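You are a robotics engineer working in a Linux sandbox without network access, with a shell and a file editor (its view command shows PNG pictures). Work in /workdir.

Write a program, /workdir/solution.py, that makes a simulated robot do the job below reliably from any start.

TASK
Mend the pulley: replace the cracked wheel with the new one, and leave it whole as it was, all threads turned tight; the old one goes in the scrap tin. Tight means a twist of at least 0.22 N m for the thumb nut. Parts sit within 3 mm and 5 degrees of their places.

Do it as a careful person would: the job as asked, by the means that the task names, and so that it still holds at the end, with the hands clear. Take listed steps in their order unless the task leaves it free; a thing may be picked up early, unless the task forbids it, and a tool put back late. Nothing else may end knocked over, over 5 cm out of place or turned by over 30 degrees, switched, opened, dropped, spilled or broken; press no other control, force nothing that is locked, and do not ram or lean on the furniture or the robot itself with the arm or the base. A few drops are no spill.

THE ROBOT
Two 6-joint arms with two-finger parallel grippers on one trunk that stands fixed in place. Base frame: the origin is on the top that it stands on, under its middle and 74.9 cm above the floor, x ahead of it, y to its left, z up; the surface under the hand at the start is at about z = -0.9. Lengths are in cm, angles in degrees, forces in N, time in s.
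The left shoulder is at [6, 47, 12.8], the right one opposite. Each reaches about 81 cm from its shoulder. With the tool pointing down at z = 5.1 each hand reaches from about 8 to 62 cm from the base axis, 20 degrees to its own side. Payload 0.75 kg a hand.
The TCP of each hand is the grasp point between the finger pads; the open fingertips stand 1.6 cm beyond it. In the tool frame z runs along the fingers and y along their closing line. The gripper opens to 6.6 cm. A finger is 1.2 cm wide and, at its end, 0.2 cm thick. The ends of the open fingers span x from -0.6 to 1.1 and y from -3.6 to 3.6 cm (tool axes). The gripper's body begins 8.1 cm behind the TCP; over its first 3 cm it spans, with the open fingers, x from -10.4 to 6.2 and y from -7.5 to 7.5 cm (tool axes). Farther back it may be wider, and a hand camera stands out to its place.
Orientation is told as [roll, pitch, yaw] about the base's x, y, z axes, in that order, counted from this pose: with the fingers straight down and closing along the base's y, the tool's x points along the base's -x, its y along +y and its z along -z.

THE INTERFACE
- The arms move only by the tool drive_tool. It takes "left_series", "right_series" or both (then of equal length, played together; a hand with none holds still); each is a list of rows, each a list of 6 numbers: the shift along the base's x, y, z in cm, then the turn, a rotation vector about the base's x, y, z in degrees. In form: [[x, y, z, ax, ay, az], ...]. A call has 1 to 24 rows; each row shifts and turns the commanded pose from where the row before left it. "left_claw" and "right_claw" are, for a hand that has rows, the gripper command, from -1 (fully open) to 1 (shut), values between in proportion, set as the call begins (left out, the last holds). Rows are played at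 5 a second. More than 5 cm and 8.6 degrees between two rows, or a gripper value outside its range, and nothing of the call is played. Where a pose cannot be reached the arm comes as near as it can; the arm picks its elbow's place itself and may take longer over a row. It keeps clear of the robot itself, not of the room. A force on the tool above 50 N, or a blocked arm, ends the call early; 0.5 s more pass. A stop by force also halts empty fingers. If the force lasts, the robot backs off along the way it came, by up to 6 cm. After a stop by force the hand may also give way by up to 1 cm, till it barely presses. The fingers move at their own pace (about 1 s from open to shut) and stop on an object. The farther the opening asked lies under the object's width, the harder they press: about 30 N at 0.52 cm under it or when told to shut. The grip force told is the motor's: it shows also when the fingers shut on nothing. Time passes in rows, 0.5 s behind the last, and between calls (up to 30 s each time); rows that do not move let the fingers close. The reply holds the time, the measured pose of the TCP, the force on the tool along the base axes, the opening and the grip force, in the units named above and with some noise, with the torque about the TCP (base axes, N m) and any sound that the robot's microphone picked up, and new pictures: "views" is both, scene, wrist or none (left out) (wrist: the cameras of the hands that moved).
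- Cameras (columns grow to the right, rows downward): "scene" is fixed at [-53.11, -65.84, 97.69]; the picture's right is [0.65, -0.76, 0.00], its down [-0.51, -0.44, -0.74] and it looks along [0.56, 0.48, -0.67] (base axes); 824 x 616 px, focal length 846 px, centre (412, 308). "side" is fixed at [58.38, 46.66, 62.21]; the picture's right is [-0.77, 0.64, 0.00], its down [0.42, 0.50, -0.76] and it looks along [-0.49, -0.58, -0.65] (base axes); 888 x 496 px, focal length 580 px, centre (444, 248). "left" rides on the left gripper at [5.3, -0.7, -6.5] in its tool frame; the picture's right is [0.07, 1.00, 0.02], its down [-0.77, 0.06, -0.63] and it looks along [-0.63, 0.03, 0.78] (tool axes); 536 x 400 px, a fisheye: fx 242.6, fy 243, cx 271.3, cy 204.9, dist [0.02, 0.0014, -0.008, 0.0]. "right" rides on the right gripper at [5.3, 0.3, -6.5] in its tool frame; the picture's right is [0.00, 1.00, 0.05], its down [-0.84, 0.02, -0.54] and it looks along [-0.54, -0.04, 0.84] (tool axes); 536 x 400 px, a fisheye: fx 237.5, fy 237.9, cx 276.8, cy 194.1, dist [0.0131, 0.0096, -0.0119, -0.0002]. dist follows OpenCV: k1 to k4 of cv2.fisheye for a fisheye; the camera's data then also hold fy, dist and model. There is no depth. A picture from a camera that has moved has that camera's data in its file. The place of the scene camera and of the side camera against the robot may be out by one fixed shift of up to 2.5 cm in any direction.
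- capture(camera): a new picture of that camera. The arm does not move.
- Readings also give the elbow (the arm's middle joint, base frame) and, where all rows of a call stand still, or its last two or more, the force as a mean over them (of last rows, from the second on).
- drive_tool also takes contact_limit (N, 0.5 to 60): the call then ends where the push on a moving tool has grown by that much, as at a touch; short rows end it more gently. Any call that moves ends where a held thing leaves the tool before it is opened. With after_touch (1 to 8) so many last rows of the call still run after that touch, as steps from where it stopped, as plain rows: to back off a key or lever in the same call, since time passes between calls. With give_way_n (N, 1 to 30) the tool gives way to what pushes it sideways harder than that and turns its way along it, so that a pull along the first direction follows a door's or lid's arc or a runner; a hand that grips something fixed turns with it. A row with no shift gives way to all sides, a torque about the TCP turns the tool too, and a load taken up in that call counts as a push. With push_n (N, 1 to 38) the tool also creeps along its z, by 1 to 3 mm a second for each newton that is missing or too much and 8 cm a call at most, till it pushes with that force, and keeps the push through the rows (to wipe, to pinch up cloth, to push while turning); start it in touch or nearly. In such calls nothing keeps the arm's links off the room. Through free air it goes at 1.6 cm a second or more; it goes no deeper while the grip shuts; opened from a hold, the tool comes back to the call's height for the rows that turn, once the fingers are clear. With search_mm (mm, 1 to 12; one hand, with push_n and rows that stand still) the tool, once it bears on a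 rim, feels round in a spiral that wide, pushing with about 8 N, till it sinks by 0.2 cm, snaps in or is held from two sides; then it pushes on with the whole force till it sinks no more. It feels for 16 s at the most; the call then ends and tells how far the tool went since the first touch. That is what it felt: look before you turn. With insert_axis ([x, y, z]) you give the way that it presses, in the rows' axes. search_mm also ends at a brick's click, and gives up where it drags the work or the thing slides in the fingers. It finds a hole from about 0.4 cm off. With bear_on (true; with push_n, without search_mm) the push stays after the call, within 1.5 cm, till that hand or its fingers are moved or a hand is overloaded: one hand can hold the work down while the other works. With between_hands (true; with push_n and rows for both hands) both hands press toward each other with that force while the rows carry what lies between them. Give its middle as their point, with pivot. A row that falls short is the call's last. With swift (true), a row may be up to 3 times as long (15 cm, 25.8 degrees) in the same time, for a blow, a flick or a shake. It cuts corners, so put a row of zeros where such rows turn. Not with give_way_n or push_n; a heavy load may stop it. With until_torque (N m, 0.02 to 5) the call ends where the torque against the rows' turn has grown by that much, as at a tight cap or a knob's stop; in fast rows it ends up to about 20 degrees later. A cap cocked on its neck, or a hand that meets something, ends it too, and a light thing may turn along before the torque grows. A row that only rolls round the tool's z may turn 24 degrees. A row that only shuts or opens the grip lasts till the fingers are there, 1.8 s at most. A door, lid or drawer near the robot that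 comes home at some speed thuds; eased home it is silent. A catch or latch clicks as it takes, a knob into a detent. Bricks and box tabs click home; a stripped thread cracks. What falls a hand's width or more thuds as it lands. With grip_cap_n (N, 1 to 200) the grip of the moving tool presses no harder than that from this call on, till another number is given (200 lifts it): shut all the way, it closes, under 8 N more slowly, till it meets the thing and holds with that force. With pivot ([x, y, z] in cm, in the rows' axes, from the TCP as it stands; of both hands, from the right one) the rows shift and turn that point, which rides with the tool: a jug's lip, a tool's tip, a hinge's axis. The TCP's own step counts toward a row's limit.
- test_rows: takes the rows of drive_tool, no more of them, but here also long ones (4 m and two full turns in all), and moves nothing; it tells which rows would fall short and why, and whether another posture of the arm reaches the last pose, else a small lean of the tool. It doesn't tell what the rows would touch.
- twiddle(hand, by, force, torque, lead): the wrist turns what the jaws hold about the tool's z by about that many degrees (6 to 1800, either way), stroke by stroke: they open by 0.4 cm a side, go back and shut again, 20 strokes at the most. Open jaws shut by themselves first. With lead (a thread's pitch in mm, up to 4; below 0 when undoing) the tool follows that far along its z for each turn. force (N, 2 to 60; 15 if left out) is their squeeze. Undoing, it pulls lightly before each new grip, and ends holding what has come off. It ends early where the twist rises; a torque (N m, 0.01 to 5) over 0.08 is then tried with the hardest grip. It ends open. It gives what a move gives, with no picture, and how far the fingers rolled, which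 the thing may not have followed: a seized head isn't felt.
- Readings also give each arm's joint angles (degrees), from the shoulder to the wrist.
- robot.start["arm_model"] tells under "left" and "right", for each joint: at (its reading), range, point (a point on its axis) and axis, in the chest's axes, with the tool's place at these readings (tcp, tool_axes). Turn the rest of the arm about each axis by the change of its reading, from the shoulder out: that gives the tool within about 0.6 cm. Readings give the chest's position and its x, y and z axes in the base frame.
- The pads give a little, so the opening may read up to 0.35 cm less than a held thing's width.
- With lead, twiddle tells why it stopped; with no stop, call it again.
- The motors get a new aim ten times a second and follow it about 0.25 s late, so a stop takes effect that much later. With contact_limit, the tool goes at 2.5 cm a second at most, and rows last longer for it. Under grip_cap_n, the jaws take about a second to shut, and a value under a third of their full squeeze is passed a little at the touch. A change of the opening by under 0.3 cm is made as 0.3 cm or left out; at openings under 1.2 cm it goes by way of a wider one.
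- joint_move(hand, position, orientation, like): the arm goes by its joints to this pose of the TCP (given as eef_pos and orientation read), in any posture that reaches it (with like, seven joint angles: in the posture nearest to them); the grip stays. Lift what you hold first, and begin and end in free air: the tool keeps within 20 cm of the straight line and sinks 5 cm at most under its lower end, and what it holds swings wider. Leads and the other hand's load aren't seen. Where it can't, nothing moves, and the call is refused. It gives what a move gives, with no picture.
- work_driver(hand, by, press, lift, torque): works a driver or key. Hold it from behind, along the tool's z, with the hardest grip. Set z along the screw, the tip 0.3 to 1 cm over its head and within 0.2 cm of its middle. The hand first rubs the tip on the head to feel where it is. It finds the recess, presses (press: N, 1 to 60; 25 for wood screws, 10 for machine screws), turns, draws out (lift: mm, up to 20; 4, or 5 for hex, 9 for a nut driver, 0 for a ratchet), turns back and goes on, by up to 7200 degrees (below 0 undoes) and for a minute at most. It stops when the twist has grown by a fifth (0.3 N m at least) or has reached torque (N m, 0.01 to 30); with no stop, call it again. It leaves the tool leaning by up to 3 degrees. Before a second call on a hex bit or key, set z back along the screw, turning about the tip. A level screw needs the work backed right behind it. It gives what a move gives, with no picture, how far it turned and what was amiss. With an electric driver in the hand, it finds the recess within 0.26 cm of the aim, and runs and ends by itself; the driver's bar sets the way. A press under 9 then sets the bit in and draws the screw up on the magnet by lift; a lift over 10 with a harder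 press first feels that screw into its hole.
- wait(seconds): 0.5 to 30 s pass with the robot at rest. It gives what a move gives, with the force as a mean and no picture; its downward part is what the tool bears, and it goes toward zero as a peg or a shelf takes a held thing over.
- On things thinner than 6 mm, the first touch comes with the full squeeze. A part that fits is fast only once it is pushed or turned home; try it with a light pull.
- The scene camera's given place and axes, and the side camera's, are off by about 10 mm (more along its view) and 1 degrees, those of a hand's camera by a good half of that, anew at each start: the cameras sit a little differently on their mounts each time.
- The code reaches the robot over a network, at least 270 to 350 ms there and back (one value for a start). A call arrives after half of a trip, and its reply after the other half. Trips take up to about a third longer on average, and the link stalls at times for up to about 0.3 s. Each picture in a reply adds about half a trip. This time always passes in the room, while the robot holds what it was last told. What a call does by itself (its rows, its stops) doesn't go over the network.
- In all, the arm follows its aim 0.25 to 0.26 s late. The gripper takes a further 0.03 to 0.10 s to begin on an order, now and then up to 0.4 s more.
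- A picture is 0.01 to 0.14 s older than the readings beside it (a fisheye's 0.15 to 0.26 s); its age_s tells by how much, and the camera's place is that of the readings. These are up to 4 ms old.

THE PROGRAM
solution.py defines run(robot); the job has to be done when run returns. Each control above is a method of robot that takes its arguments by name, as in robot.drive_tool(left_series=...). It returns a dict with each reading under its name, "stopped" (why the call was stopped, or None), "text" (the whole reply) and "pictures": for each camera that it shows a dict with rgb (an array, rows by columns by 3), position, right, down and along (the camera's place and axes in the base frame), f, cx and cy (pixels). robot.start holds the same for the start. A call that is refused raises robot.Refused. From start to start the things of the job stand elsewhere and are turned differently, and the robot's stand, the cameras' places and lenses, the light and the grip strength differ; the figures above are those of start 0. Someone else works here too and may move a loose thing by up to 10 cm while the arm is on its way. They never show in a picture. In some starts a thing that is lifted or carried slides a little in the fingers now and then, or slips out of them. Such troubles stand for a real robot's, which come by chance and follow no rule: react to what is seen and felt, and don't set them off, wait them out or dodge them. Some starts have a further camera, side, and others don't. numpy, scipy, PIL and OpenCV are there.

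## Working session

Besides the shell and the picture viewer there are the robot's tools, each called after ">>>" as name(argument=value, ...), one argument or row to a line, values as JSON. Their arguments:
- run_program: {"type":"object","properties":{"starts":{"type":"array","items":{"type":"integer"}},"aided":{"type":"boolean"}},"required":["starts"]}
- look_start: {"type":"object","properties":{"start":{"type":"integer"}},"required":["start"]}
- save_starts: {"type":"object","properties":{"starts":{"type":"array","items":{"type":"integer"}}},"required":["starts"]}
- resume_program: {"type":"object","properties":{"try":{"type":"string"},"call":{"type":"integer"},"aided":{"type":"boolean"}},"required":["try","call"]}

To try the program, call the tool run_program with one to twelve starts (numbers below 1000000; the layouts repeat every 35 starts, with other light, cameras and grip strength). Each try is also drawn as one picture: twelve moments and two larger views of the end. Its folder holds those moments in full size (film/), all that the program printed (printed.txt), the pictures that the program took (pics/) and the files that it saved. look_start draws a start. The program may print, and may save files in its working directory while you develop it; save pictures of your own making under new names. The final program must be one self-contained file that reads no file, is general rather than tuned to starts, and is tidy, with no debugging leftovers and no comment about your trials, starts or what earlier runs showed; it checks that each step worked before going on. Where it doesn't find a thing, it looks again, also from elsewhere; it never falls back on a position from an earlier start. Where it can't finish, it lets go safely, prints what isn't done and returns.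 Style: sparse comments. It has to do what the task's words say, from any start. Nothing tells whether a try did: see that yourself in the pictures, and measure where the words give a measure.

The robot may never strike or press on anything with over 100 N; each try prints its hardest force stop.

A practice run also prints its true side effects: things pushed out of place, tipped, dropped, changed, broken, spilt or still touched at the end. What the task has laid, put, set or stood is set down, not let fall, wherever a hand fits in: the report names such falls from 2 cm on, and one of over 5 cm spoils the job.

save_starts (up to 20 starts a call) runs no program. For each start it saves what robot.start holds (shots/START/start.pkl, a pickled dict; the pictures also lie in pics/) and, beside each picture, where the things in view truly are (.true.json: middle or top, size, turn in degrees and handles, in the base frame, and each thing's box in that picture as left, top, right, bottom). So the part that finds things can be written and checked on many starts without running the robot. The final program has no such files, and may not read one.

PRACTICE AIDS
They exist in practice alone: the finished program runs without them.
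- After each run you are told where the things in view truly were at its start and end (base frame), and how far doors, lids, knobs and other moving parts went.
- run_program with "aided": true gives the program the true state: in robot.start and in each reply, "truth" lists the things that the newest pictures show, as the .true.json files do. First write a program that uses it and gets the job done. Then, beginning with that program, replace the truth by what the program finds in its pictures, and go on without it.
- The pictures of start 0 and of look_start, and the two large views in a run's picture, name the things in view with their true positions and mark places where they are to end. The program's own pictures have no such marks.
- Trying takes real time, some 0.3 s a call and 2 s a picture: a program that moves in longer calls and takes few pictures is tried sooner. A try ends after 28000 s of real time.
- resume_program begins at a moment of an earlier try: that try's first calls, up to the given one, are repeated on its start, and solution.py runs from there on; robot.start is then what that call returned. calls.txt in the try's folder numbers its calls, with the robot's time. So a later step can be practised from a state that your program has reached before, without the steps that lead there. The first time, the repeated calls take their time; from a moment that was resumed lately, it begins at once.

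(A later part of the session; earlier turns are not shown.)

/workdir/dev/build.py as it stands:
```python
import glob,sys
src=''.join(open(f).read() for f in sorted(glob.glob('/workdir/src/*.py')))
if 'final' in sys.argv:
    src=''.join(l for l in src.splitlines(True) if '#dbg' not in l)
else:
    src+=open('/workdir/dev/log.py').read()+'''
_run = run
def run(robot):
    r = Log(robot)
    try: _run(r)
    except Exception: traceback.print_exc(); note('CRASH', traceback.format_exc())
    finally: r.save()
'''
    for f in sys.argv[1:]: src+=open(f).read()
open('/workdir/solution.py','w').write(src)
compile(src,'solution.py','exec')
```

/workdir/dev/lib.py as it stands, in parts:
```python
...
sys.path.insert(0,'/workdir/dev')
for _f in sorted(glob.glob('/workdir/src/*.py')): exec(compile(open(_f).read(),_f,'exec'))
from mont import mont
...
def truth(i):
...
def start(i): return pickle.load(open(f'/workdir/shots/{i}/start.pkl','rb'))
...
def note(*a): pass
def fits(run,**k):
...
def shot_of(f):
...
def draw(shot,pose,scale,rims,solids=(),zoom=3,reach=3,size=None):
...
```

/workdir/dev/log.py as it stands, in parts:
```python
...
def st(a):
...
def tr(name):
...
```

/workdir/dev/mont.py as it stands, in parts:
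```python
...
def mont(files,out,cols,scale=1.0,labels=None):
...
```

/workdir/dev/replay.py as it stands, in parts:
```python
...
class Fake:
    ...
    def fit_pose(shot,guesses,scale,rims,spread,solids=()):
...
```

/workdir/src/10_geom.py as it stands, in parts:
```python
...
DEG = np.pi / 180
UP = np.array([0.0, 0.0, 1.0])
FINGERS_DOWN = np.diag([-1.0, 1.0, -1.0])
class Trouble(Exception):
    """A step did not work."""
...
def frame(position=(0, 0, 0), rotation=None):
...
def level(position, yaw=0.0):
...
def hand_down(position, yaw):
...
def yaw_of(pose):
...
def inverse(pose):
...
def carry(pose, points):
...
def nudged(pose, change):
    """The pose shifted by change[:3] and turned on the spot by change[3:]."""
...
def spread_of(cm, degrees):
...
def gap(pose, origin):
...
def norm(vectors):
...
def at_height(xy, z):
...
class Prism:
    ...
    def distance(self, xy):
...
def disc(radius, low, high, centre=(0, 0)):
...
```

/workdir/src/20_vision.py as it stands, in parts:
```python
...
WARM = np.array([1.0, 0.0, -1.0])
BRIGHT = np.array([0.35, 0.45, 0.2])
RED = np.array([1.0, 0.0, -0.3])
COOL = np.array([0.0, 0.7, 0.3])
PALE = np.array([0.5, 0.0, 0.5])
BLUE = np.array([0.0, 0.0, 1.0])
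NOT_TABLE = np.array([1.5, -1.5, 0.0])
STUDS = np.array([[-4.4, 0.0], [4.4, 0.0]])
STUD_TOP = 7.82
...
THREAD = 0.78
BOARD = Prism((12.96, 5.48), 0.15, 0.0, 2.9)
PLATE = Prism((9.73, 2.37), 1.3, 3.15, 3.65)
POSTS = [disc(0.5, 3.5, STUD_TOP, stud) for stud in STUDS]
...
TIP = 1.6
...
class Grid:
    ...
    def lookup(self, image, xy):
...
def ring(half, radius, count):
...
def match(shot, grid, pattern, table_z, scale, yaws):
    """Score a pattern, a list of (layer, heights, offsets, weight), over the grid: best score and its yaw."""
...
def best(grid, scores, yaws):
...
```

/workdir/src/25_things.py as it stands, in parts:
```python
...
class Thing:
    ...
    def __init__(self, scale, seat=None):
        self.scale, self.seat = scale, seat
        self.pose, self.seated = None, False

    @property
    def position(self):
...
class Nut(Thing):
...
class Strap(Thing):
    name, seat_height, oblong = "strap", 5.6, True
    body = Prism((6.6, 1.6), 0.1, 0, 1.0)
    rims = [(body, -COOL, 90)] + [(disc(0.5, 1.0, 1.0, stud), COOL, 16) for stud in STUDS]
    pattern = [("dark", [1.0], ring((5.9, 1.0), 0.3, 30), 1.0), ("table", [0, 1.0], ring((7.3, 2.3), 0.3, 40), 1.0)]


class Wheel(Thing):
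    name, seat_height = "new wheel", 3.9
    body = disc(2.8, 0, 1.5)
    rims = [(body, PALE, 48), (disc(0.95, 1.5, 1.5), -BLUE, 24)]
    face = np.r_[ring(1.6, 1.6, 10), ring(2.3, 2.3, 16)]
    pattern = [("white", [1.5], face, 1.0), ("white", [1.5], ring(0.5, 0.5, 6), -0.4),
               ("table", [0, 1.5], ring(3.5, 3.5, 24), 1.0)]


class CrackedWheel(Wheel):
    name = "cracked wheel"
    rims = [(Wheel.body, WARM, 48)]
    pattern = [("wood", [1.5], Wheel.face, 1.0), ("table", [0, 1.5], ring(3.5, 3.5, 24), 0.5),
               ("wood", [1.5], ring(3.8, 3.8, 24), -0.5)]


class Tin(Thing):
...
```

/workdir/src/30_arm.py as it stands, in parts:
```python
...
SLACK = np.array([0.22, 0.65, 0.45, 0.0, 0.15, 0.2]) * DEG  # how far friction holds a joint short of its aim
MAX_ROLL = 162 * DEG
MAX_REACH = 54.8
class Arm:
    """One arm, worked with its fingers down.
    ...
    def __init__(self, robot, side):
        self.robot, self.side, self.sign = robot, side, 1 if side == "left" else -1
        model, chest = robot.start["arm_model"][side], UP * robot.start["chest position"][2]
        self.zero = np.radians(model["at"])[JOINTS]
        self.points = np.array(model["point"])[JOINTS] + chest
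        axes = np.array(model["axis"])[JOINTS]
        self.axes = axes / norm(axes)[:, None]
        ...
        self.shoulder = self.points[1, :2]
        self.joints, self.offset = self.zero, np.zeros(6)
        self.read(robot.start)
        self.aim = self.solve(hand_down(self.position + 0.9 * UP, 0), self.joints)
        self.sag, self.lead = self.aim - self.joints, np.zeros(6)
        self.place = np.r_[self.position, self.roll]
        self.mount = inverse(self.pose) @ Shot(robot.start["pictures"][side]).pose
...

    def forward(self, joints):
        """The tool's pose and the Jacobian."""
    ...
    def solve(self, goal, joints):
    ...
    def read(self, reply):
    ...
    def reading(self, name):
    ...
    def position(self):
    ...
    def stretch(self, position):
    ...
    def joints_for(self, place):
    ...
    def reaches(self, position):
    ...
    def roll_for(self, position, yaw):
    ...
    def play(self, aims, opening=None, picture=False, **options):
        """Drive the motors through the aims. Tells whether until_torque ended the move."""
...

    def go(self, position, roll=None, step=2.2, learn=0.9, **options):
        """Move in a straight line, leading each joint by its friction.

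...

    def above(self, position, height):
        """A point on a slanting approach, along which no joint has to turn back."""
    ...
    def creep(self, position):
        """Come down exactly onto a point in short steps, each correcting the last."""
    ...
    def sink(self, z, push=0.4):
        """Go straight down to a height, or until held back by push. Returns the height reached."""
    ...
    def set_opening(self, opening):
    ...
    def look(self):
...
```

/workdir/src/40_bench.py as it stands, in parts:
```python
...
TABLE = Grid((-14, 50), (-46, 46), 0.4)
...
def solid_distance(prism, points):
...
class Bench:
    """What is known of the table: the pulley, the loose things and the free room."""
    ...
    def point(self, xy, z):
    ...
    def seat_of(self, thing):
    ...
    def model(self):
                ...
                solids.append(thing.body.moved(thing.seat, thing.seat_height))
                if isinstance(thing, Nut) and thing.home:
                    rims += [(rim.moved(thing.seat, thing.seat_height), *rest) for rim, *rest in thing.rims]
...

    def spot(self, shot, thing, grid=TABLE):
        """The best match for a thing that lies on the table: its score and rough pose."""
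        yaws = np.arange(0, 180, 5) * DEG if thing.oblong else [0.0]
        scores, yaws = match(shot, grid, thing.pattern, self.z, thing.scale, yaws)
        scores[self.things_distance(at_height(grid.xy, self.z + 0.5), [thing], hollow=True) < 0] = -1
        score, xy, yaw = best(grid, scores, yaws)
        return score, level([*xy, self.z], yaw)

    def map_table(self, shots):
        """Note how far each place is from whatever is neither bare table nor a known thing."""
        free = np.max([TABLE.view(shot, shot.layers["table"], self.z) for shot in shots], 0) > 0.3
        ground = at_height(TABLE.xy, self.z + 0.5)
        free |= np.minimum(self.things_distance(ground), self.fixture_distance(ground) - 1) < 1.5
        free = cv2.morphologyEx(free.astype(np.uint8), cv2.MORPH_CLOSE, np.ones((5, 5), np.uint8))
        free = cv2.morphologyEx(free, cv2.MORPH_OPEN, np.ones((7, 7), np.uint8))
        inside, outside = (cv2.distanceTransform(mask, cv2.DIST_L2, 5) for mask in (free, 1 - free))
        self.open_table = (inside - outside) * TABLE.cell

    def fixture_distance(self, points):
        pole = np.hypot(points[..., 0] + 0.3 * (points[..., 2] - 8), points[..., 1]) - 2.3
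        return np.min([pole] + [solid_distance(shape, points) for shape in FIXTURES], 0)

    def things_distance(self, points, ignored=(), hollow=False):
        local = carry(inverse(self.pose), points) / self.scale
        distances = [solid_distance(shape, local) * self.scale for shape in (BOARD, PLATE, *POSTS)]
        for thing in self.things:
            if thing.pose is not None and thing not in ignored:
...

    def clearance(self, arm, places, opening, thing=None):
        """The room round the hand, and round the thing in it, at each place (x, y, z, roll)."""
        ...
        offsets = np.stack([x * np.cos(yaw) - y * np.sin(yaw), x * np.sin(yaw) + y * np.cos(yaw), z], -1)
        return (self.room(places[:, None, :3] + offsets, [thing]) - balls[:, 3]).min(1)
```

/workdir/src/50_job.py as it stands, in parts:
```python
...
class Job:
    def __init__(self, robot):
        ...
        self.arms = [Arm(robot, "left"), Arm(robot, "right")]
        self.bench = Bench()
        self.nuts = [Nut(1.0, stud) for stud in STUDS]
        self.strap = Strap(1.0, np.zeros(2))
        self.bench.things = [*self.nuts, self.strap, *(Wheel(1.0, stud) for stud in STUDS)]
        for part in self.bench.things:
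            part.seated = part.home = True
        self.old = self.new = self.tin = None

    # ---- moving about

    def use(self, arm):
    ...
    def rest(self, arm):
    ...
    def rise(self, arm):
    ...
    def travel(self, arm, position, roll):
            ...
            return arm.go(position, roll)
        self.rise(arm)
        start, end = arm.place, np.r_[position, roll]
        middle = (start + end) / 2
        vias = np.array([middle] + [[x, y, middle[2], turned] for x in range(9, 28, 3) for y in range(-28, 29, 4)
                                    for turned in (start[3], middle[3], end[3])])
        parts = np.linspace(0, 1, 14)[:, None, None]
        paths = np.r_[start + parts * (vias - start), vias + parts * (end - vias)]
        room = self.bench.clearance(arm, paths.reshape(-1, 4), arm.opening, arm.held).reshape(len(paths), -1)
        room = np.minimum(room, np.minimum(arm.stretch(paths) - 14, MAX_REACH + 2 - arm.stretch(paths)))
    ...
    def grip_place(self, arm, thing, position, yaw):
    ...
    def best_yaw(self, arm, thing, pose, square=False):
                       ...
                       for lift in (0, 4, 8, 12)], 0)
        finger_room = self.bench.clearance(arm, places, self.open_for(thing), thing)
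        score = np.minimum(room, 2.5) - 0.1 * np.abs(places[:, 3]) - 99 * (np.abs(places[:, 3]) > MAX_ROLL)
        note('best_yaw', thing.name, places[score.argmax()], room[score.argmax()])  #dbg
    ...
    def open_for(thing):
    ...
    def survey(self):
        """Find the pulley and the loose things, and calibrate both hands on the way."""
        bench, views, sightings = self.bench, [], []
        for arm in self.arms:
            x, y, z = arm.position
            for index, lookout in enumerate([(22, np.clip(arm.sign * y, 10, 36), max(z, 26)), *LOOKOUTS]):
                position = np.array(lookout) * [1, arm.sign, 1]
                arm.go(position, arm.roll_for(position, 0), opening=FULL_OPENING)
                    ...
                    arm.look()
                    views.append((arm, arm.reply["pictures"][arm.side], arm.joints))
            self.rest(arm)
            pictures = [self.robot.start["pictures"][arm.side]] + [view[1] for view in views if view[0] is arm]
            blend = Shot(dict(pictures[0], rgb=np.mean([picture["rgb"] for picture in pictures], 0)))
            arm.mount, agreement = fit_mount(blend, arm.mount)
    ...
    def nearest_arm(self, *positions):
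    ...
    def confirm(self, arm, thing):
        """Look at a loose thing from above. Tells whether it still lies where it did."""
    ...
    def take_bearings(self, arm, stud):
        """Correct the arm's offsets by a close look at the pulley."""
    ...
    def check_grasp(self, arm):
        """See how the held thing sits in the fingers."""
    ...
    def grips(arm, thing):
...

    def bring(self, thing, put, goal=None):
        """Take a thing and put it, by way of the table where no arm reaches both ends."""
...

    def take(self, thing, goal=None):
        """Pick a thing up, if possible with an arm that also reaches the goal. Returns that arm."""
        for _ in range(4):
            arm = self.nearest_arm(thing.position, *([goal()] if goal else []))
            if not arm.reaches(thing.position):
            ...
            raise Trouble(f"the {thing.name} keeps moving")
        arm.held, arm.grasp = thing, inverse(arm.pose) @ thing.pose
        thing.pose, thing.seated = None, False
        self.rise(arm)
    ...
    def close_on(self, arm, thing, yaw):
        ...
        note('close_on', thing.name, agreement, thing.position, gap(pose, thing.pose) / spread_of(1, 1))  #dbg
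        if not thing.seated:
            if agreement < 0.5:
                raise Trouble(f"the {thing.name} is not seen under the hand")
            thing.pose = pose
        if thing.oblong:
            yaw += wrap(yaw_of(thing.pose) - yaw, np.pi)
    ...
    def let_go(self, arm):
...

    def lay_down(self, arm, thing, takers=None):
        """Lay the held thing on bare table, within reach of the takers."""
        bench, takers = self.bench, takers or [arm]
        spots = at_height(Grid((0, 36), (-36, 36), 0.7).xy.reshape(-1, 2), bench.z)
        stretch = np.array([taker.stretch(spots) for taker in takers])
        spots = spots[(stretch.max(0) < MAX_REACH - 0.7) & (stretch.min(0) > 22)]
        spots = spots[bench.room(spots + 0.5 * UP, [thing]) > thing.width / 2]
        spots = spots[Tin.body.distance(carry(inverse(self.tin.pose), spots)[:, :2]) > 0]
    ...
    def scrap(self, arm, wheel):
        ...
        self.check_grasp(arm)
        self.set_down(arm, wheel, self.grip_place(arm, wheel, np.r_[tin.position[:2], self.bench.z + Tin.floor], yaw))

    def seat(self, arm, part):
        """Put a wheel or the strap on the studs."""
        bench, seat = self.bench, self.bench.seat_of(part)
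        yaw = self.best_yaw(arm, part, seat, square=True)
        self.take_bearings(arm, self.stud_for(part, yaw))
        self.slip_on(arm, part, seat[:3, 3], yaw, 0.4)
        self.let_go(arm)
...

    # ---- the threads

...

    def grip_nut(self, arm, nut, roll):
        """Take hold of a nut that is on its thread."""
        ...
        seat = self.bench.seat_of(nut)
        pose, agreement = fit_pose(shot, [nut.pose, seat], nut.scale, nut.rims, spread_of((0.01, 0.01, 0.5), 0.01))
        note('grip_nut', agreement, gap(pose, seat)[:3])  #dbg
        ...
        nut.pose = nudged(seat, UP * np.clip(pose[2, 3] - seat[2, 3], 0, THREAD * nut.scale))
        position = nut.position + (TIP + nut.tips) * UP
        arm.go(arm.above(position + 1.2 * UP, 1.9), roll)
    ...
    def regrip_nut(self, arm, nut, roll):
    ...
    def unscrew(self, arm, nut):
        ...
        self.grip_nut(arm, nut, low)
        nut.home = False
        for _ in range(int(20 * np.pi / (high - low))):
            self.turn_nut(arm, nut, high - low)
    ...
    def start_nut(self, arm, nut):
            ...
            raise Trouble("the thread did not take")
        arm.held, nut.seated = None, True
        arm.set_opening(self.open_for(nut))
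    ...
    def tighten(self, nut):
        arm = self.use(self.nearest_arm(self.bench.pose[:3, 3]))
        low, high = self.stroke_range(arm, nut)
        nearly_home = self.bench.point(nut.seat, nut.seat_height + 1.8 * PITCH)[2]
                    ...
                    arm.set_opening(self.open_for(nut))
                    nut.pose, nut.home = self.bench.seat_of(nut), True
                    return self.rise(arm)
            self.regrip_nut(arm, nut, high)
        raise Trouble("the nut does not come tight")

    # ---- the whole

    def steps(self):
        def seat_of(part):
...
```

View /tmp/m.png

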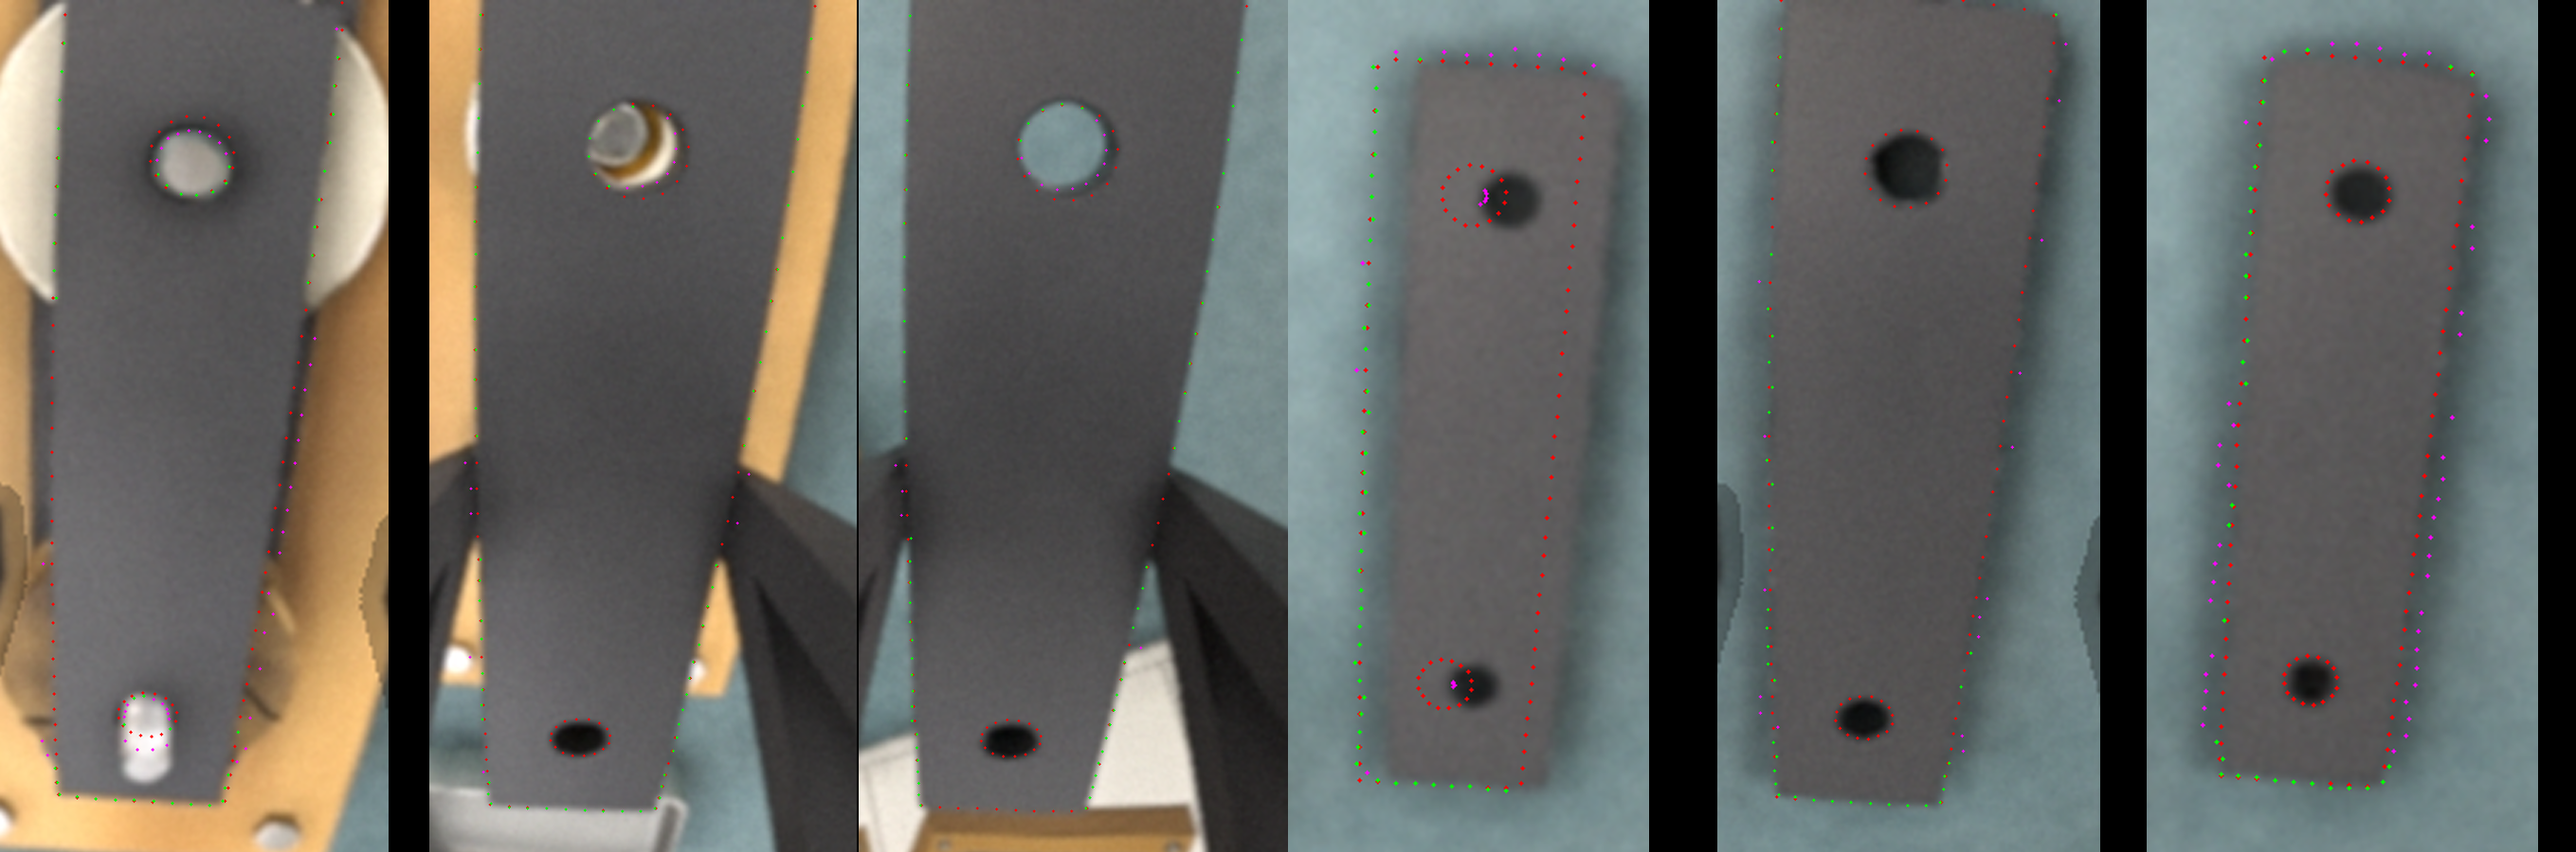

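```bash
cd /workdir && grep -n -B6 -A6 STOPPED runs/012_start1/notes.txt | cut -c1-300; n=$(grep STOPPED runs/012_start1/notes.txt | sed 's/\[\([0-9]*\) .*/\1/'); python dev/calls.py runs/012_start1 $((n-1)) $((n+3)) | cut -c1-330; tail -5 runs/012_start1/printed.txt | cut -c1-400; python - <<'EOF'
exec(open('/workdir/dev/lib.py').read())
for i in range(40):
    s=start(i)
    for h in('left','right'):
        if s[h+'_joint angles'][3]<30 or max(abs(np.array(s[h+'_orientation'])))>3: print(i,h,s[h+'_eef_pos'],s[h+'_orientation'],s[h+'_joint angles'])
print([truth(i)['new']['tilt'] for i in range(35)])
print(start(0)['arm_model']['left']['range'])
EOF
```

```text
45-[60 t=135] shut_on_nut [ 0.02  0.02 -0.09] p=[17.8   0.24  8.41] roll=-161.8 lag=[ 0.01  0.15 -0.44  0.05  0.54 -0.26] F=[1.8, -9.2, -0.4] Tz=0.01 w=2.66 g=33.1 
46-[61 t=139] turn_nut 324.00 [ 0.    0.02 -0.1 ] p=[17.78  0.24  8.51] roll=161.4 lag=[-0.01  0.16 -0.46  0.05  0.55  0.61] F=[0.0, -4.4, -2.8] Tz=-0.05 w=2.66 g=32.7  [([17.0, 8.2, 6.6], -90.0, 0), ([17.0, 0.0, 7.3], 51.0, 0)]
47-[62 t=140] pull 0.01 p=[17.78  0.24  8.52] roll=162.1 lag=[-0.01 -0.75 -1.44  0.05  1.5  -0.09] F=[-0.1, 1.6, -19.5] Tz=-0.02 w=2.66 g=32.7 
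48-[66 t=148] shut_on_nut [-0.03  0.1  -0.08] p=[17.75  0.32  8.53] roll=-161.5 lag=[-0.    0.2  -0.49 -0.01  0.35 -0.46] F=[0.1, -1.3, 0.5] Tz=-0.03 w=2.63 g=32.5 
49-[67 t=152] turn_nut 324.00 [ 0.01  0.12 -0.06] p=[17.79  0.34  8.65] roll=161.6 lag=[ 0.02  0.15 -0.37  0.06  0.15  0.34] F=[0.4, -3.0, -1.6] Tz=-0.09 w=2.63 g=33.1  [([17.0, 8.2, 6.6], -90.0, 0), ([17.0, 0.1, 7.4], 15.0, 0)]
50-[68 t=153] pull 0.56 p=[17.85  0.32  9.21] roll=161.8 lag=[ 0.05 -0.54 -0.72  0.16  0.27  0.05] F=[-0.7, 0.4, -4.4] Tz=-0.01 w=2.63 g=33.0 
51:[69 t=156] STOPPED stopped in row 6 (left hand): the held thing left the tool; the commanded pose is now the measured one
52-[69 t=156] TROUBLE stopped in row 6 (left hand): the held thing left the tool; the commanded pose is now the measured one
53-[71 t=159] best_yaw thumb nut [17.72  0.23  1.86 -0.06] -1.55
54-[72 t=160] travel left [17.78  0.41 13.96  2.83] [17.72  0.23 13.71 -0.06]  5.83
55-[74 t=165] not recognised thumb nut [np.float32(0.3125)]
56-[74 t=165] travel left [17.72  0.23 13.71 -0.06] [21.    3.   22.    1.24]  5.86
57-[76 t=169] not recognised thumb nut [np.float32(0.30075073)]
68 l 3 [ 0.04 -0.16  1.33 -0.92 -0.22  0.  ] {} t 153.0 [17.13, 0.09, 9.38] [-0.2, -0.2, 82.5] [-0.7, 0.4, -4.4] [-0.13, 0.03, -0.01] 2.63 33.0
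69 l 6 [-0.04  0.19  4.47  0.   -0.    0.02] {} t 155.6 [17.06, 0.21, 14.14] [-0.1, -0.1, 82.6] [-0.3, -0.9, 0.5] [0.11, -0.04, 0.04] 0.0 23.3 stopped in row 6 (left hand): the held thing left the tool; the commanded pose is now the measured one
70 l 3 [0. 0. 0. 0. 0. 0.] {} t 157.1 [17.06, 0.21, 14.14] [-0.1, -0.1, 82.6] [-0.5, -1.1, 1.4] [0.1, -0.04, 0.03] 0.0 22.5
71 l 1 [ 0.05 -0.16  1.   -1.95 -0.43  0.57] {'claw': 0.55} t 158.6 [17.15, -0.02, 14.28] [-0.6, 0.7, 82.8] [2.2, -9.6, 0.4] [0.1, 0.05, -0.05] 1.51 0.0
72 l 1 [-0.  0. -0.  0.  0. -0.] {'claw': -1.0} t 160.3 [17.13, 0.12, 14.45] [-0.6, 0.9, 83.0] [0.0, 0.2, -2.2] [-0.11, 0.02, 0.03] 6.59 0.0
Trying again: the thumb nut was not found
Trying again: the thumb nut was not found
Trying again: the thumb nut was not found
Trying again: the thumb nut was not found
Gave up: the thumb nut was not found. Not done: take a nut off; take a nut off; take the strap off; put the cracked wheel in the tin; fit the new wheel; put the strap back; put a nut back; tighten that nut; put a nut back; tighten that nut.
3 right [34.86, -4.01, 23.4] [-1.2, 0.8, 0.6] [56.1, 47.3, 0.0, 13.6, 0.0, 120.5, 55.5]
14 right [34.87, -4.74, 24.11] [-1.1, 0.8, 0.5] [55.6, 43.1, 0.0, 20.3, 0.1, 118.0, 55.1]
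20 left [28.72, 0.11, 22.87] [1.2, 0.6, -0.5] [64.1, 47.3, 0.0, 14.8, 0.1, 119.4, 63.6]
24 right [28.65, -0.85, 23.22] [-1.3, 0.7, 0.6] [63.8, 41.4, 0.0, 25.3, 0.1, 114.7, 63.2]
32 right [34.84, -4.58, 24.05] [-1.3, 1.0, 0.5] [55.8, 46.4, 0.0, 13.9, 0.1, 121.4, 55.2]
38 right [28.69, -0.43, 23.42] [-1.2, 0.6, 0.6] [64.0, 47.4, 0.0, 13.3, 0.1, 120.7, 63.4]
[0, 0, 0, 0, 0, 0, 0, 0, 0, 0, 0, 0, 0, 0, 0, 0, 0, 0, 0, 0, 0, 0, 0, 0, 0, 0, 0, 0, 0, 0, 0, 0, 0, 0, 0]
[[-175.0, 175.0], [-104.0, 70.0], [0.0, 0.0], [2.0, 178.0], [-175.0, 175.0], [-105.0, 126.0], [-175.0, 175.0]]
```

```bash
cd /workdir && cat > /tmp/a.py <<'EOF'
exec(open('/workdir/dev/lib.py').read())
F=fits('012_start0',name='thumb nut',where='check_grasp')
ims=[]
for f in F[:4]:
    print(f['where'],f['result'][1],f['scale'])
    ims.append(draw(shot_of(f),f['result'][0],f['scale'],Nut.rims+[(disc(1.5,0.0,1.45),WARM,36)],size=500,zoom=4))
for n,K in(('new wheel',Wheel),('cracked wheel',CrackedWheel)):
  for f in fits('012_start0',name=n,where='check_grasp'):
    ims.append(draw(shot_of(f),f['result'][0],f['scale'],K.rims,size=500,zoom=2))
mont(ims,'/tmp/m.png',4)
EOF
python /tmp/a.py
```

```text
check_grasp 0.8653846153846154 1.0341383578539523
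check_grasp 0.9038461538461539 1.0341383578539523
check_grasp 0.9230769230769231 1.0341383578539523
check_grasp 0.9807692307692307 1.0341383578539523
```

View /tmp/m.png

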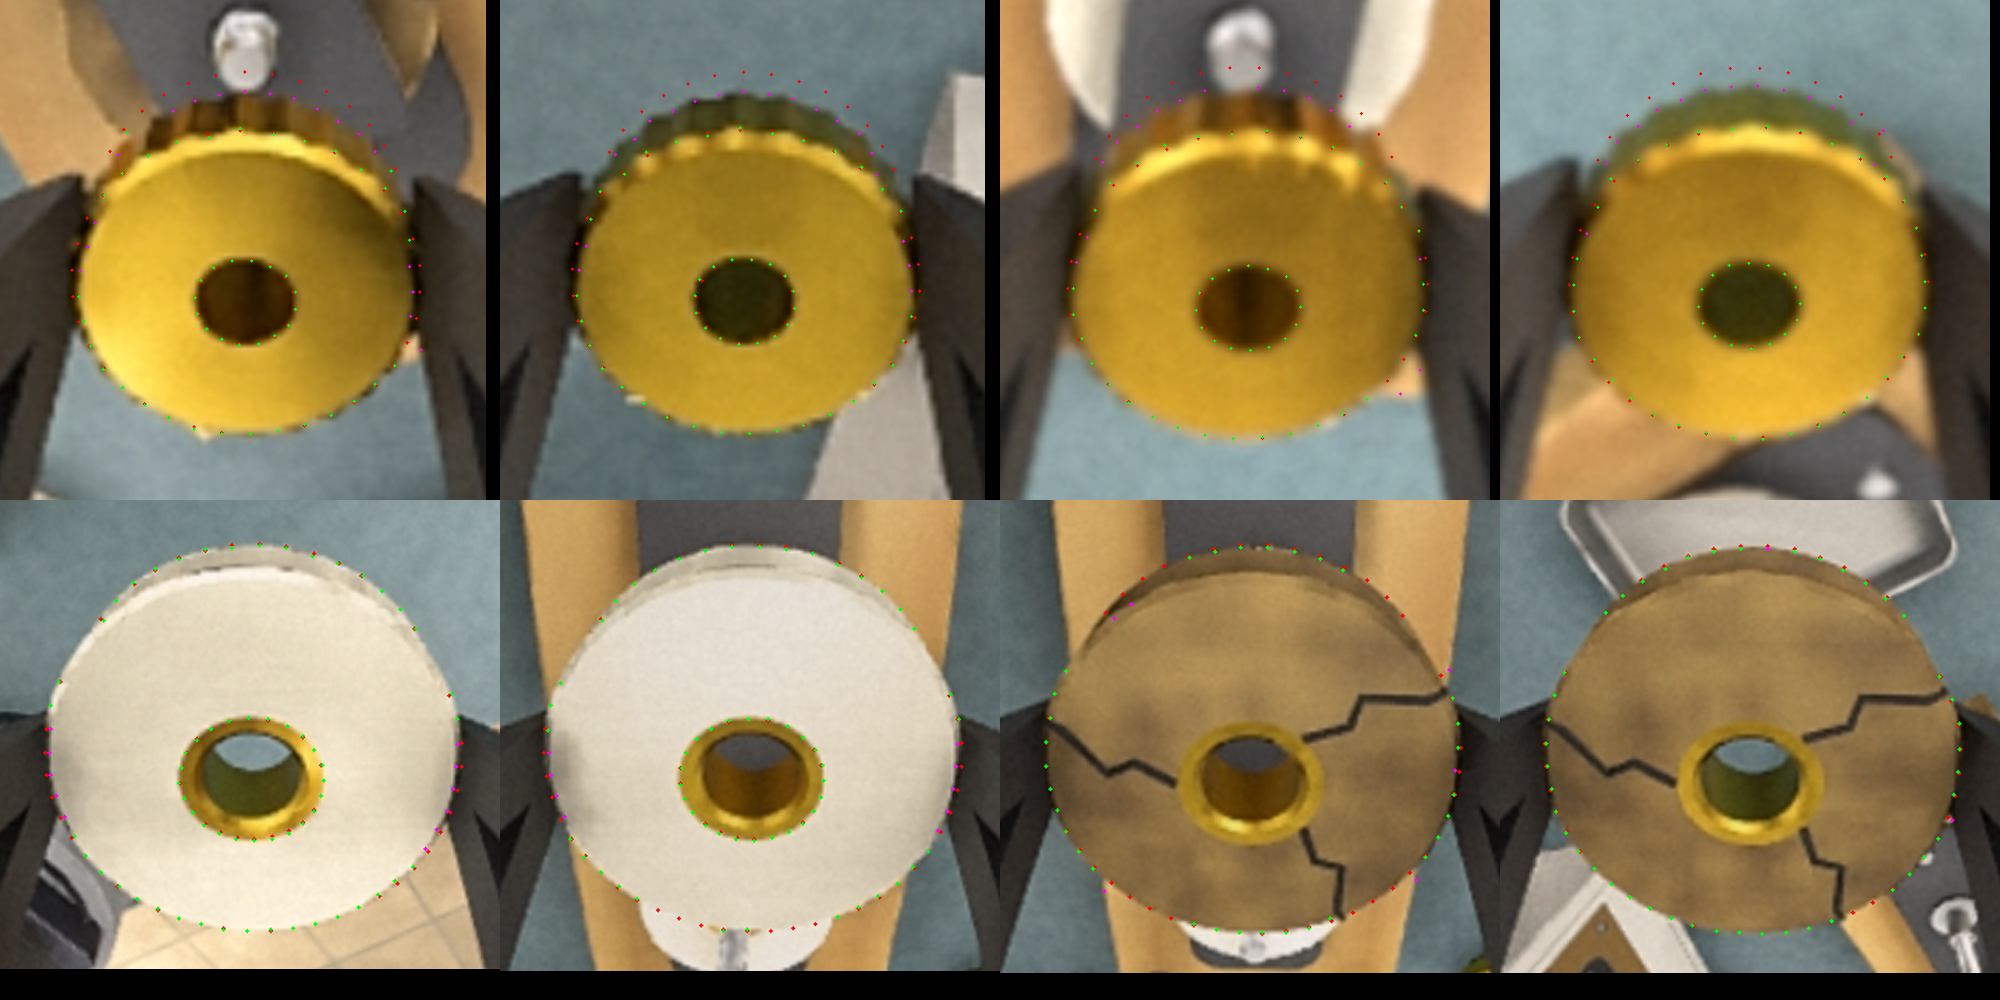

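```bash
cd /workdir && cat > dev/ed.py <<'EOF'
import glob
def sub(old,new,count=1):
    hits=[f for f in sorted(glob.glob('/workdir/src/*.py')) if old in open(f).read()]
    assert len(hits)==1,(hits,old[:80])
    s=open(hits[0]).read();assert s.count(old)==count,(s.count(old),old[:80])
    open(hits[0],'w').write(s.replace(old,new))
def between(a,b,new):
    """replace from the start of a up to (not including) b"""
    hits=[f for f in sorted(glob.glob('/workdir/src/*.py')) if a in open(f).read()]
    assert len(hits)==1,(hits,a)
    s=open(hits[0]).read();assert s.count(a)==1,a
    i=s.index(a);j=len(s) if b is None else s.index(b,i+1)
    open(hits[0],'w').write(s[:i]+new+s[j:])
EOF
git init -q 2>/dev/null; printf 'runs\nshots\npics\nstart0\n__pycache__\n' > .gitignore; git add -A >/dev/null 2>&1; git -c user.name=me -c user.email=me@x commit -qm first 2>&1 | tail -1
python - <<'EOF'
exec(open('/workdir/dev/ed.py').read())
sub('''        self.aim = self.solve(hand_down(self.position + 0.9 * UP, 0), self.joints)
        self.sag, self.lead = self.aim - self.joints, np.zeros(6)
''','''        self.aim, self.sag, self.lead = self.joints + SAG, SAG, np.zeros(6)
''')
sub('''MAX_ROLL = 162''','''SAG = np.array([0.0, -1.05, -0.6, 0.0, 0.0, 0.0]) * DEG  # how far a joint's aim lies over where it comes to rest
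MAX_ROLL = 162''')
sub('''    def go(self, position''','''    def anchor(self):
        """Make the commanded pose, which rows only ever shift, equal to the aim."""
        pose = self.forward(self.aim)[0]
        orientation = Rotation.from_matrix(pose[:3, :3] @ FINGERS_DOWN).as_euler("xyz", degrees=True)
        self.read(self.robot.joint_move(hand=self.side, position=pose[:3, 3].tolist(),
                                        orientation=orientation.tolist(), like=self.reading("joint angles")))

    def go(self, position''')
sub('''                    views.append((arm, arm.reply["pictures"][arm.side], arm.joints))
            self.rest(arm)''','''                    views.append((arm, arm.reply["pictures"][arm.side], arm.joints))
                else:
                    arm.anchor()
            self.rest(arm)''')
sub('''        self.pose, self.seated = None, False

''','''        self.pose = None
        self.seated = self.threaded = self.tight = False

''')
sub('''    rims = [(body, -COOL, 90)] + [(disc(0.5, 1.0, 1.0, stud), COOL, 16) for stud in STUDS]
    pattern = [("dark", [1.0], ring((5.9, 1.0), 0.3, 30), 1.0), ("table", [0, 1.0], ring((7.3, 2.3), 0.3, 40), 1.0)]
''','''    pattern = [("dark", [1.0], ring((5.9, 1.0), 0.3, 30), 1.0), ("table", [0, 1.0], ring((7.3, 2.3), 0.3, 40), 1.0)]

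    @property
    def rims(self):
        """Its holes look dark, but in the hand the camera sees through the nearer one."""
        holes = [(disc(0.47, 1.0, 1.0, stud), -BRIGHT, 16) for stud in STUDS]
        if self.pose is None:
            return [(self.body, -COOL, 90), (disc(0.47, 1.0, 0.0, STUDS[0]), COOL, 24), holes[1]]
        return [(self.body, -RED, 90)] if self.seated else [(self.body, NOT_TABLE, 90), *holes]
''')
sub('''               ("table", [0, 1.5], ring(3.5, 3.5, 24), 1.0)]


class Cracked''','''               ("table", [0, 1.5], ring(3.5, 3.5, 24), 1.0), ("white", [1.5], ring(3.8, 3.8, 24), -0.3)]


class Cracked''')
sub('''    rims = [(Wheel.body, WARM, 48)]''','''    rims = [(Wheel.body, WARM, 48), (disc(0.95, 1.5, 1.5), YELLOW, 24)]''')
sub('''BLUE = np''','''YELLOW = np.array([0.5, 0.5, -1.0])
BLUE = np''')
sub('''thing.home:''','''thing.tight:''')
between('''    def spot(self, shot''','''    def map_table''','''    def spot(self, shot, thing, grid=TABLE):
        """The best match for a thing that lies on the table or on something else: its score and rough pose."""
        ground, found = self.ground(grid.xy, thing), []
        for z in [self.z] if thing.oblong or thing.pose is None else np.unique(ground):
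            pattern = [row for row in thing.pattern if z == self.z or row[0] != "table"]
            scores, yaws = match(shot, grid, pattern, z, thing.scale, np.arange(0, 180, 5 if thing.oblong else 180) * DEG)
            score, xy, yaw = best(grid, np.where(ground == z, scores - 0.15 * (z > self.z), -1), yaws)
            found.append((score, level([*xy, z], yaw)))
        return max(found, key=lambda row: row[0])

    def solids(self, ignored=None):
        """Each known solid on the table: its shape, pose and scale."""
        return [(shape, self.pose, self.scale) for shape in (BOARD, PLATE, *POSTS)] + [
            (thing.body, thing.pose, thing.scale) for thing in self.things
            if thing.pose is not None and thing is not ignored]

    def ground(self, xy, thing):
        """The height at which the thing would come to lie at each place."""
        ground = np.full(xy.shape[:-1], self.z)
        for shape, pose, scale in self.solids(thing):
            top = pose[2, 3] + (Tin.floor if shape is Tin.body else shape.high * scale)
            inside = shape.distance(carry(inverse(pose), at_height(xy, top))[..., :2] / scale) < 0
            ground[inside] = np.maximum(ground[inside], top)
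        return ground

''')
between('''    def things_distance''','''    def clearance''','''    def things_distance(self, points, ignored=None, hollow=False):
        distances = []
        for shape, pose, scale in self.solids(ignored):
            local = carry(inverse(pose), points) / scale
            if hollow and shape is Tin.body:
                wall = np.abs(shape.distance(local[..., :2]) + 0.3) - 0.3
                distances.append(np.hypot(np.maximum(wall, 0), np.maximum(local[..., 2] - shape.high, 0)))
            else:
                distances.append(solid_distance(shape, local) * scale)
        return np.min(distances, 0)

    def room(self, points, ignored=None):
        """The distance to the nearest obstacle. What is not known is taken to rise steeply, as the leaflet does."""
        edge = TABLE.lookup(self.open_table, points[..., :2].reshape(len(points), -1, 2)).reshape(points.shape[:-1])
        unknown = (2 * edge + points[..., 2] - self.z) / np.sqrt(5)
        unknown = np.maximum(unknown, points[..., 2] - self.z - 29)
        return np.min([unknown, self.fixture_distance(points), self.things_distance(points, ignored, True)], 0)

''')
sub('offsets, [thing]) - balls','offsets, thing) - balls')
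sub('0.5 * UP, [thing]) >','0.5 * UP, thing) >')
# job
between('''        self.bench = Bench()
        self.nuts''','''    # ---- moving about''','''        self.bench = Bench()
        self.nuts = [Nut(1.0, stud) for stud in STUDS]
        self.strap = Strap(1.0, np.zeros(2))
        self.old = self.new = self.tin = None

''')
sub('''        bench, views, sightings = self.bench, [], []
''','''        bench, views, sightings = self.bench, [], []
        bench.pose, bench.things = None, [*self.nuts, self.strap, *(Wheel(1.0, stud) for stud in STUDS)]
        for part in bench.things:
            part.seated = part.tight = True
''')
sub('''        finger_room = self.bench.clearance(arm, places, self.open_for(thing), thing)
''','')
between('''    def bring(self''','''    def take(self''','''    def bring(self, thing, put, goal):
        """Take a thing and put it, by way of the table if it sits askew or no arm reaches both ends."""
        arm = next((arm for arm in self.arms if arm.held is thing), None) or self.take(thing, goal)
        if not arm.reaches(goal) or self.askew(arm) and put not in (self.lay_down, self.scrap):
            self.lay_down(arm, thing, self.nearest_arm(goal))
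            arm = self.take(thing, goal)
        put(arm, thing)

    @staticmethod
    def askew(arm):
        return abs(arm.grasp[0, 2]) > 7 * DEG or abs(arm.grasp[2, 3] - TIP - arm.held.tips) > 0.45

    def persist(self, step, attempts=8):
        for left in reversed(range(attempts)):
            try:
                self.recover()
                return step()
            except Trouble as trouble:
                note('TROUBLE', trouble)  #dbg
                if not left:
                    raise
                print(f"Trying again: {trouble}")

    def recover(self):
        """Note what has left the fingers, let go of what is not to be carried, and lift the hands."""
        for arm in self.arms:
            thing = arm.held
            if thing:
                arm.play([arm.aim] * 3)
                if not self.grips(arm, thing):
                    below = arm.pose @ arm.grasp
                    seat, arm.held = self.bench.seat_of(thing), None
                    thing.seated = norm(gap(below, seat)[:2]) < 1.5
                    thing.pose = seat if thing.seated else level([*below[:2, 3], self.bench.z], yaw_of(below))
            if not arm.held and arm.reading("gripper_force") > 5:
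                arm.set_opening(arm.opening + 1.5)
            if self.bench.pose is not None:
                self.rise(arm)

''')
sub('''    def take(self, thing, goal=None):''','''    def take(self, thing, goal):''')
sub('''self.nearest_arm(thing.position, *([goal()] if goal else []))''','''self.nearest_arm(thing.position, goal)''')
sub('''        arm.held, arm.grasp = thing, inverse(arm.pose) @ thing.pose
''','''        arm.held, arm.grasp = thing, frame(carry(inverse(arm.pose), thing.position), FINGERS_DOWN)
''')
sub('''        if not thing.seated:
            if agreement < 0.5:
                raise Trouble(f"the {thing.name} is not seen under the hand")
            thing.pose = pose
''','''        if agreement < (0.3 if thing.seated else 0.5):
            thing.seated = False
            raise Trouble(f"the {thing.name} is not seen under the hand")
        if not thing.seated:
            thing.pose = pose
''')
sub('''    def lay_down(self, arm, thing, takers=None):
        """Lay the held thing on bare table, within reach of the takers."""
        bench, takers = self.bench, takers or [arm]
''','''    def lay_down(self, arm, thing, taker=None):
        """Lay the held thing on bare table, within the taker's reach."""
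        bench = self.bench
''')
sub('''np.array([taker.stretch(spots) for taker in takers])''','''np.array([arm.stretch(spots), (taker or arm).stretch(spots)])''')
sub('''        spots = spots[bench.room(spots + 0.5 * UP, thing) > thing.width / 2]
        spots = spots[Tin.body.distance(carry(inverse(self.tin.pose), spots)[:, :2]) > 0]
''','''        spots = spots[(bench.room(spots + 0.5 * UP, thing) > thing.width / 2)
                      & (bench.ground(spots[:, :2], thing) == bench.z)]
''')
sub('''Tin.floor], yaw))
''','''Tin.floor], yaw))
        self.confirm(arm, wheel)
        self.confirm(arm, tin)
        if Tin.body.distance(carry(inverse(tin.pose), wheel.position)[:2]) > -2 or wheel.position[2] > self.bench.z + 1:
            raise Trouble("the cracked wheel is not in the tin")
''')
between('''        self.slip_on(arm, part, seat[:3, 3], yaw, 0.4)''','''    # ---- the threads''','''        self.slip_on(arm, part, seat[:3, 3], yaw, 0.9)
        self.let_go(arm)
        part.pose, part.seated = seat, True
        self.rise(arm)
        pose, agreement = fit_pose(arm.look(), [seat], part.scale, part.rims, spread_of(0.5, 2))
        note('seated', part.name, agreement, gap(pose, seat) / spread_of(1, 1))  #dbg
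        if agreement < 0.4 or norm(gap(pose, seat)[:3]) > 0.5:
            raise Trouble(f"the {part.name} does not sit in its place")

    def slip_on(self, arm, part, position, yaw, tolerance):
        """Lower the held part over the studs until its foot is at the position."""
        entry = (self.bench.point(part.seat, STUD_TOP)[2] + 0.3 - position[2]) * UP
        for aside in (0, 0.2, -0.2):
            target = carry(level(position, yaw), [aside, 0, 0])
            place = self.grip_place(arm, part, target, yaw)
            arm.go(arm.above(place[:3] + entry, 2.2), place[3])
            self.check_grasp(arm)
            if self.askew(arm):
                raise Trouble(f"the {part.name} sits askew in the fingers")
            place = self.grip_place(arm, part, target, yaw)
            arm.creep(place[:3] + entry)
            note('entry', part.name, arm.position - place[:3] - entry, st(arm))  #dbg
            height = arm.sink(place[2] - 1.0) - place[2]
            note('sunk', part.name, arm.position - place[:3], st(arm))  #dbg
            if height < tolerance:
                return
            arm.go(place[:3] + entry + 0.7 * UP, step=1.0, learn=0)
        raise Trouble(f"the {part.name} did not go over the stud")

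''')
sub('''        if agreement < 0.5:
            raise Trouble("the nut is not seen on its stud")''','''        if agreement < 0.5:
            nut.seated = nut.threaded = nut.tight = False
            raise Trouble("the nut is not seen on its stud")''')
sub('''[nut.pose, seat], nut.scale''','''[nut.pose, nudged(seat, THREAD * UP)], nut.scale''')
sub('''        nut.home = False
''','''        nut.threaded = nut.tight = False
''')
sub('''arm.held, nut.seated = None, True''','''arm.held, nut.seated, nut.threaded = None, True, True''')
sub('''        arm = self.use(self.nearest_arm(self.bench.pose[:3, 3]))
        low''','''        arm = self.use(self.nearest_arm(nut.position))
        low''')
sub('''                    nut.pose, nut.home = self.bench.seat_of(nut), True
                    return self.rise(arm)
            self.regrip_nut(arm, nut, high)
        raise Trouble("the nut does not come tight")
''','''                    self.rise(arm)
                    nut.tight = self.nut_height(arm, nut) < 0.3
                    break
            self.regrip_nut(arm, nut, high)
        if not nut.tight:
            nut.threaded = False
            raise Trouble("the nut does not come tight on the strap")
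''')
between('''    def grip_nut''','''        position = nut.position + (TIP''','''    def nut_height(self, arm, nut):
        """See how far a nut on its stud stands over the strap."""
        shot, seat = self.take_bearings(arm, nut.seat), self.bench.seat_of(nut)
        pose, agreement = fit_pose(shot, [nut.pose, nudged(seat, THREAD * UP), seat], nut.scale, nut.rims,
                                   spread_of((0.01, 0.01, 0.5), 0.01))
        note('nut_height', agreement, gap(pose, seat)[:3], tr('thumb nut'))  #dbg
        if agreement < 0.5:
            nut.seated = nut.threaded = nut.tight = False
            raise Trouble("the nut is not seen on its stud")
        height = np.clip(pose[2, 3] - seat[2, 3], 0, THREAD * nut.scale)
        nut.pose = nudged(seat, height * UP)
        return height

    def grip_nut(self, arm, nut, roll):
        """Take hold of a nut that is on its stud."""
        arm.set_opening(self.open_for(nut))
        self.nut_height(arm, nut)
''')
between('''    def steps(self)''',None,'''    def take_off(self, part):
        self.bring(part, self.lay_down, self.bench.seat_of(part)[:3, 3])

    def put_on(self, part):
        self.bring(part, self.seat, self.bench.seat_of(part)[:3, 3])

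    def screw_on(self, nut):
        if not nut.threaded:
            self.bring(nut, self.start_nut, self.bench.seat_of(nut)[:3, 3])
        self.tighten(nut)

    def steps(self):
        first, second = self.nuts
        return [
            ("find the pulley, the new wheel and the tin", self.survey),
            ("take the first nut off", lambda: self.take_off(first)),
            ("take the second nut off", lambda: self.take_off(second)),
            ("take the strap off", lambda: self.take_off(self.strap)),
            ("put the cracked wheel in the tin", lambda: self.bring(self.old, self.scrap, self.tin.position)),
            ("fit the new wheel", lambda: self.put_on(self.new)),
            ("put the strap back", lambda: self.put_on(self.strap)),
            ("screw the first nut tight", lambda: self.screw_on(first)),
            ("screw the second nut tight", lambda: self.screw_on(second)),
        ]

    def withdraw(self):
        for arm in self.arms:
            if arm.held:
                self.lay_down(arm, arm.held)
        self.use(None)


def run(robot):
    job = Job(robot)
    steps = job.steps()
    try:
        while steps:
            note('STEP', steps[0][0])  #dbg
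            job.persist(steps[0][1])
            steps.pop(0)
        print("The pulley is mended.")
    except (Trouble, robot.Refused) as trouble:
        print(f"Gave up: {trouble}. Not done: {'; '.join(name for name, _ in steps)}.")
    try:
        job.persist(job.withdraw, attempts=3)
    except (Trouble, robot.Refused) as trouble:
        print(f"The hands could not be cleared: {trouble}")
''')
EOF
python dev/build.py && cat > /tmp/a.py <<'EOF'
exec(open('/workdir/dev/lib.py').read())
for f in fits('012_start0',name='strap')[:7]:
    t=Strap(f['scale']);t.pose=None if f['where']=='check_grasp' else 1;t.seated=f['seated']
    g=f['guesses']
    if t.pose is None: g=[frame(x[:3,3],FINGERS_DOWN) for x in g]
    p,a=fit_pose(shot_of(f),g,f['scale'],t.rims,f['spread']);print(f['where'],round(a,2),p[:3,3],f['result'][0][:3,3],p[:2,2]/DEG)
for f in fits('012_start0',name='cracked wheel'):
    p,a=fit_pose(shot_of(f),f['guesses'],f['scale'],CrackedWheel.rims,f['spread']);print(f['where'],round(a,2),p[:3,3],f['result'][0][:3,3],p[:2,2]/DEG)
class R: pass
for i in range(40):
    r=R();r.start=start(i)
    for h in('left','right'):
        a=Arm(r,h);x,y,z=a.position
        p=np.array([22,a.sign*np.clip(a.sign*y,10,36),max(z,26)])
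        try:
            for k in np.linspace(0,1,30): a.joints_for(a.place+k*(np.r_[p,a.roll_for(p,0)]-a.place))
        except Trouble: print('fail',i,h,k)
EOF
python /tmp/a.py
```

```text
bash: line 150: git: command not found
close_on 0.66 [18.33  0.44  4.81] [18.33  0.43  4.81] [-0.  0.]
check_grasp 0.81 [ 0.22 -0.    2.01] [ 0.22 -0.    2.02] [-0.05 -0.04]
check_grasp 0.81 [ 0.22 -0.    2.01] [ 0.22 -0.    2.03] [-0.18 -0.1 ]
recognise 1.0 [25.36 21.41 -1.  ] [24.87 21.08 -0.91] [ 0. -0.]
close_on 0.93 [25.31 21.29 -1.09] [25.27 21.3  -1.07] [ 0. -0.]
recognise 1.0 [25.38 21.4  -1.  ] [25.29 21.41 -0.92] [ 0. -0.]
close_on 0.98 [25.31 21.3  -1.11] [25.27 21.3  -1.09] [ 0. -0.]
close_on 0.62 [17.82 -4.16  3.05] [17.83 -4.19  3.06] [-0.  0.]
check_grasp 0.76 [ 0.15 -0.01  1.86] [ 0.16 -0.    1.9 ] [-0.89  0.14]
check_grasp 0.92 [ 0.16 -0.    1.85] [ 0.16 -0.    1.89] [-0.83  0.05]
```

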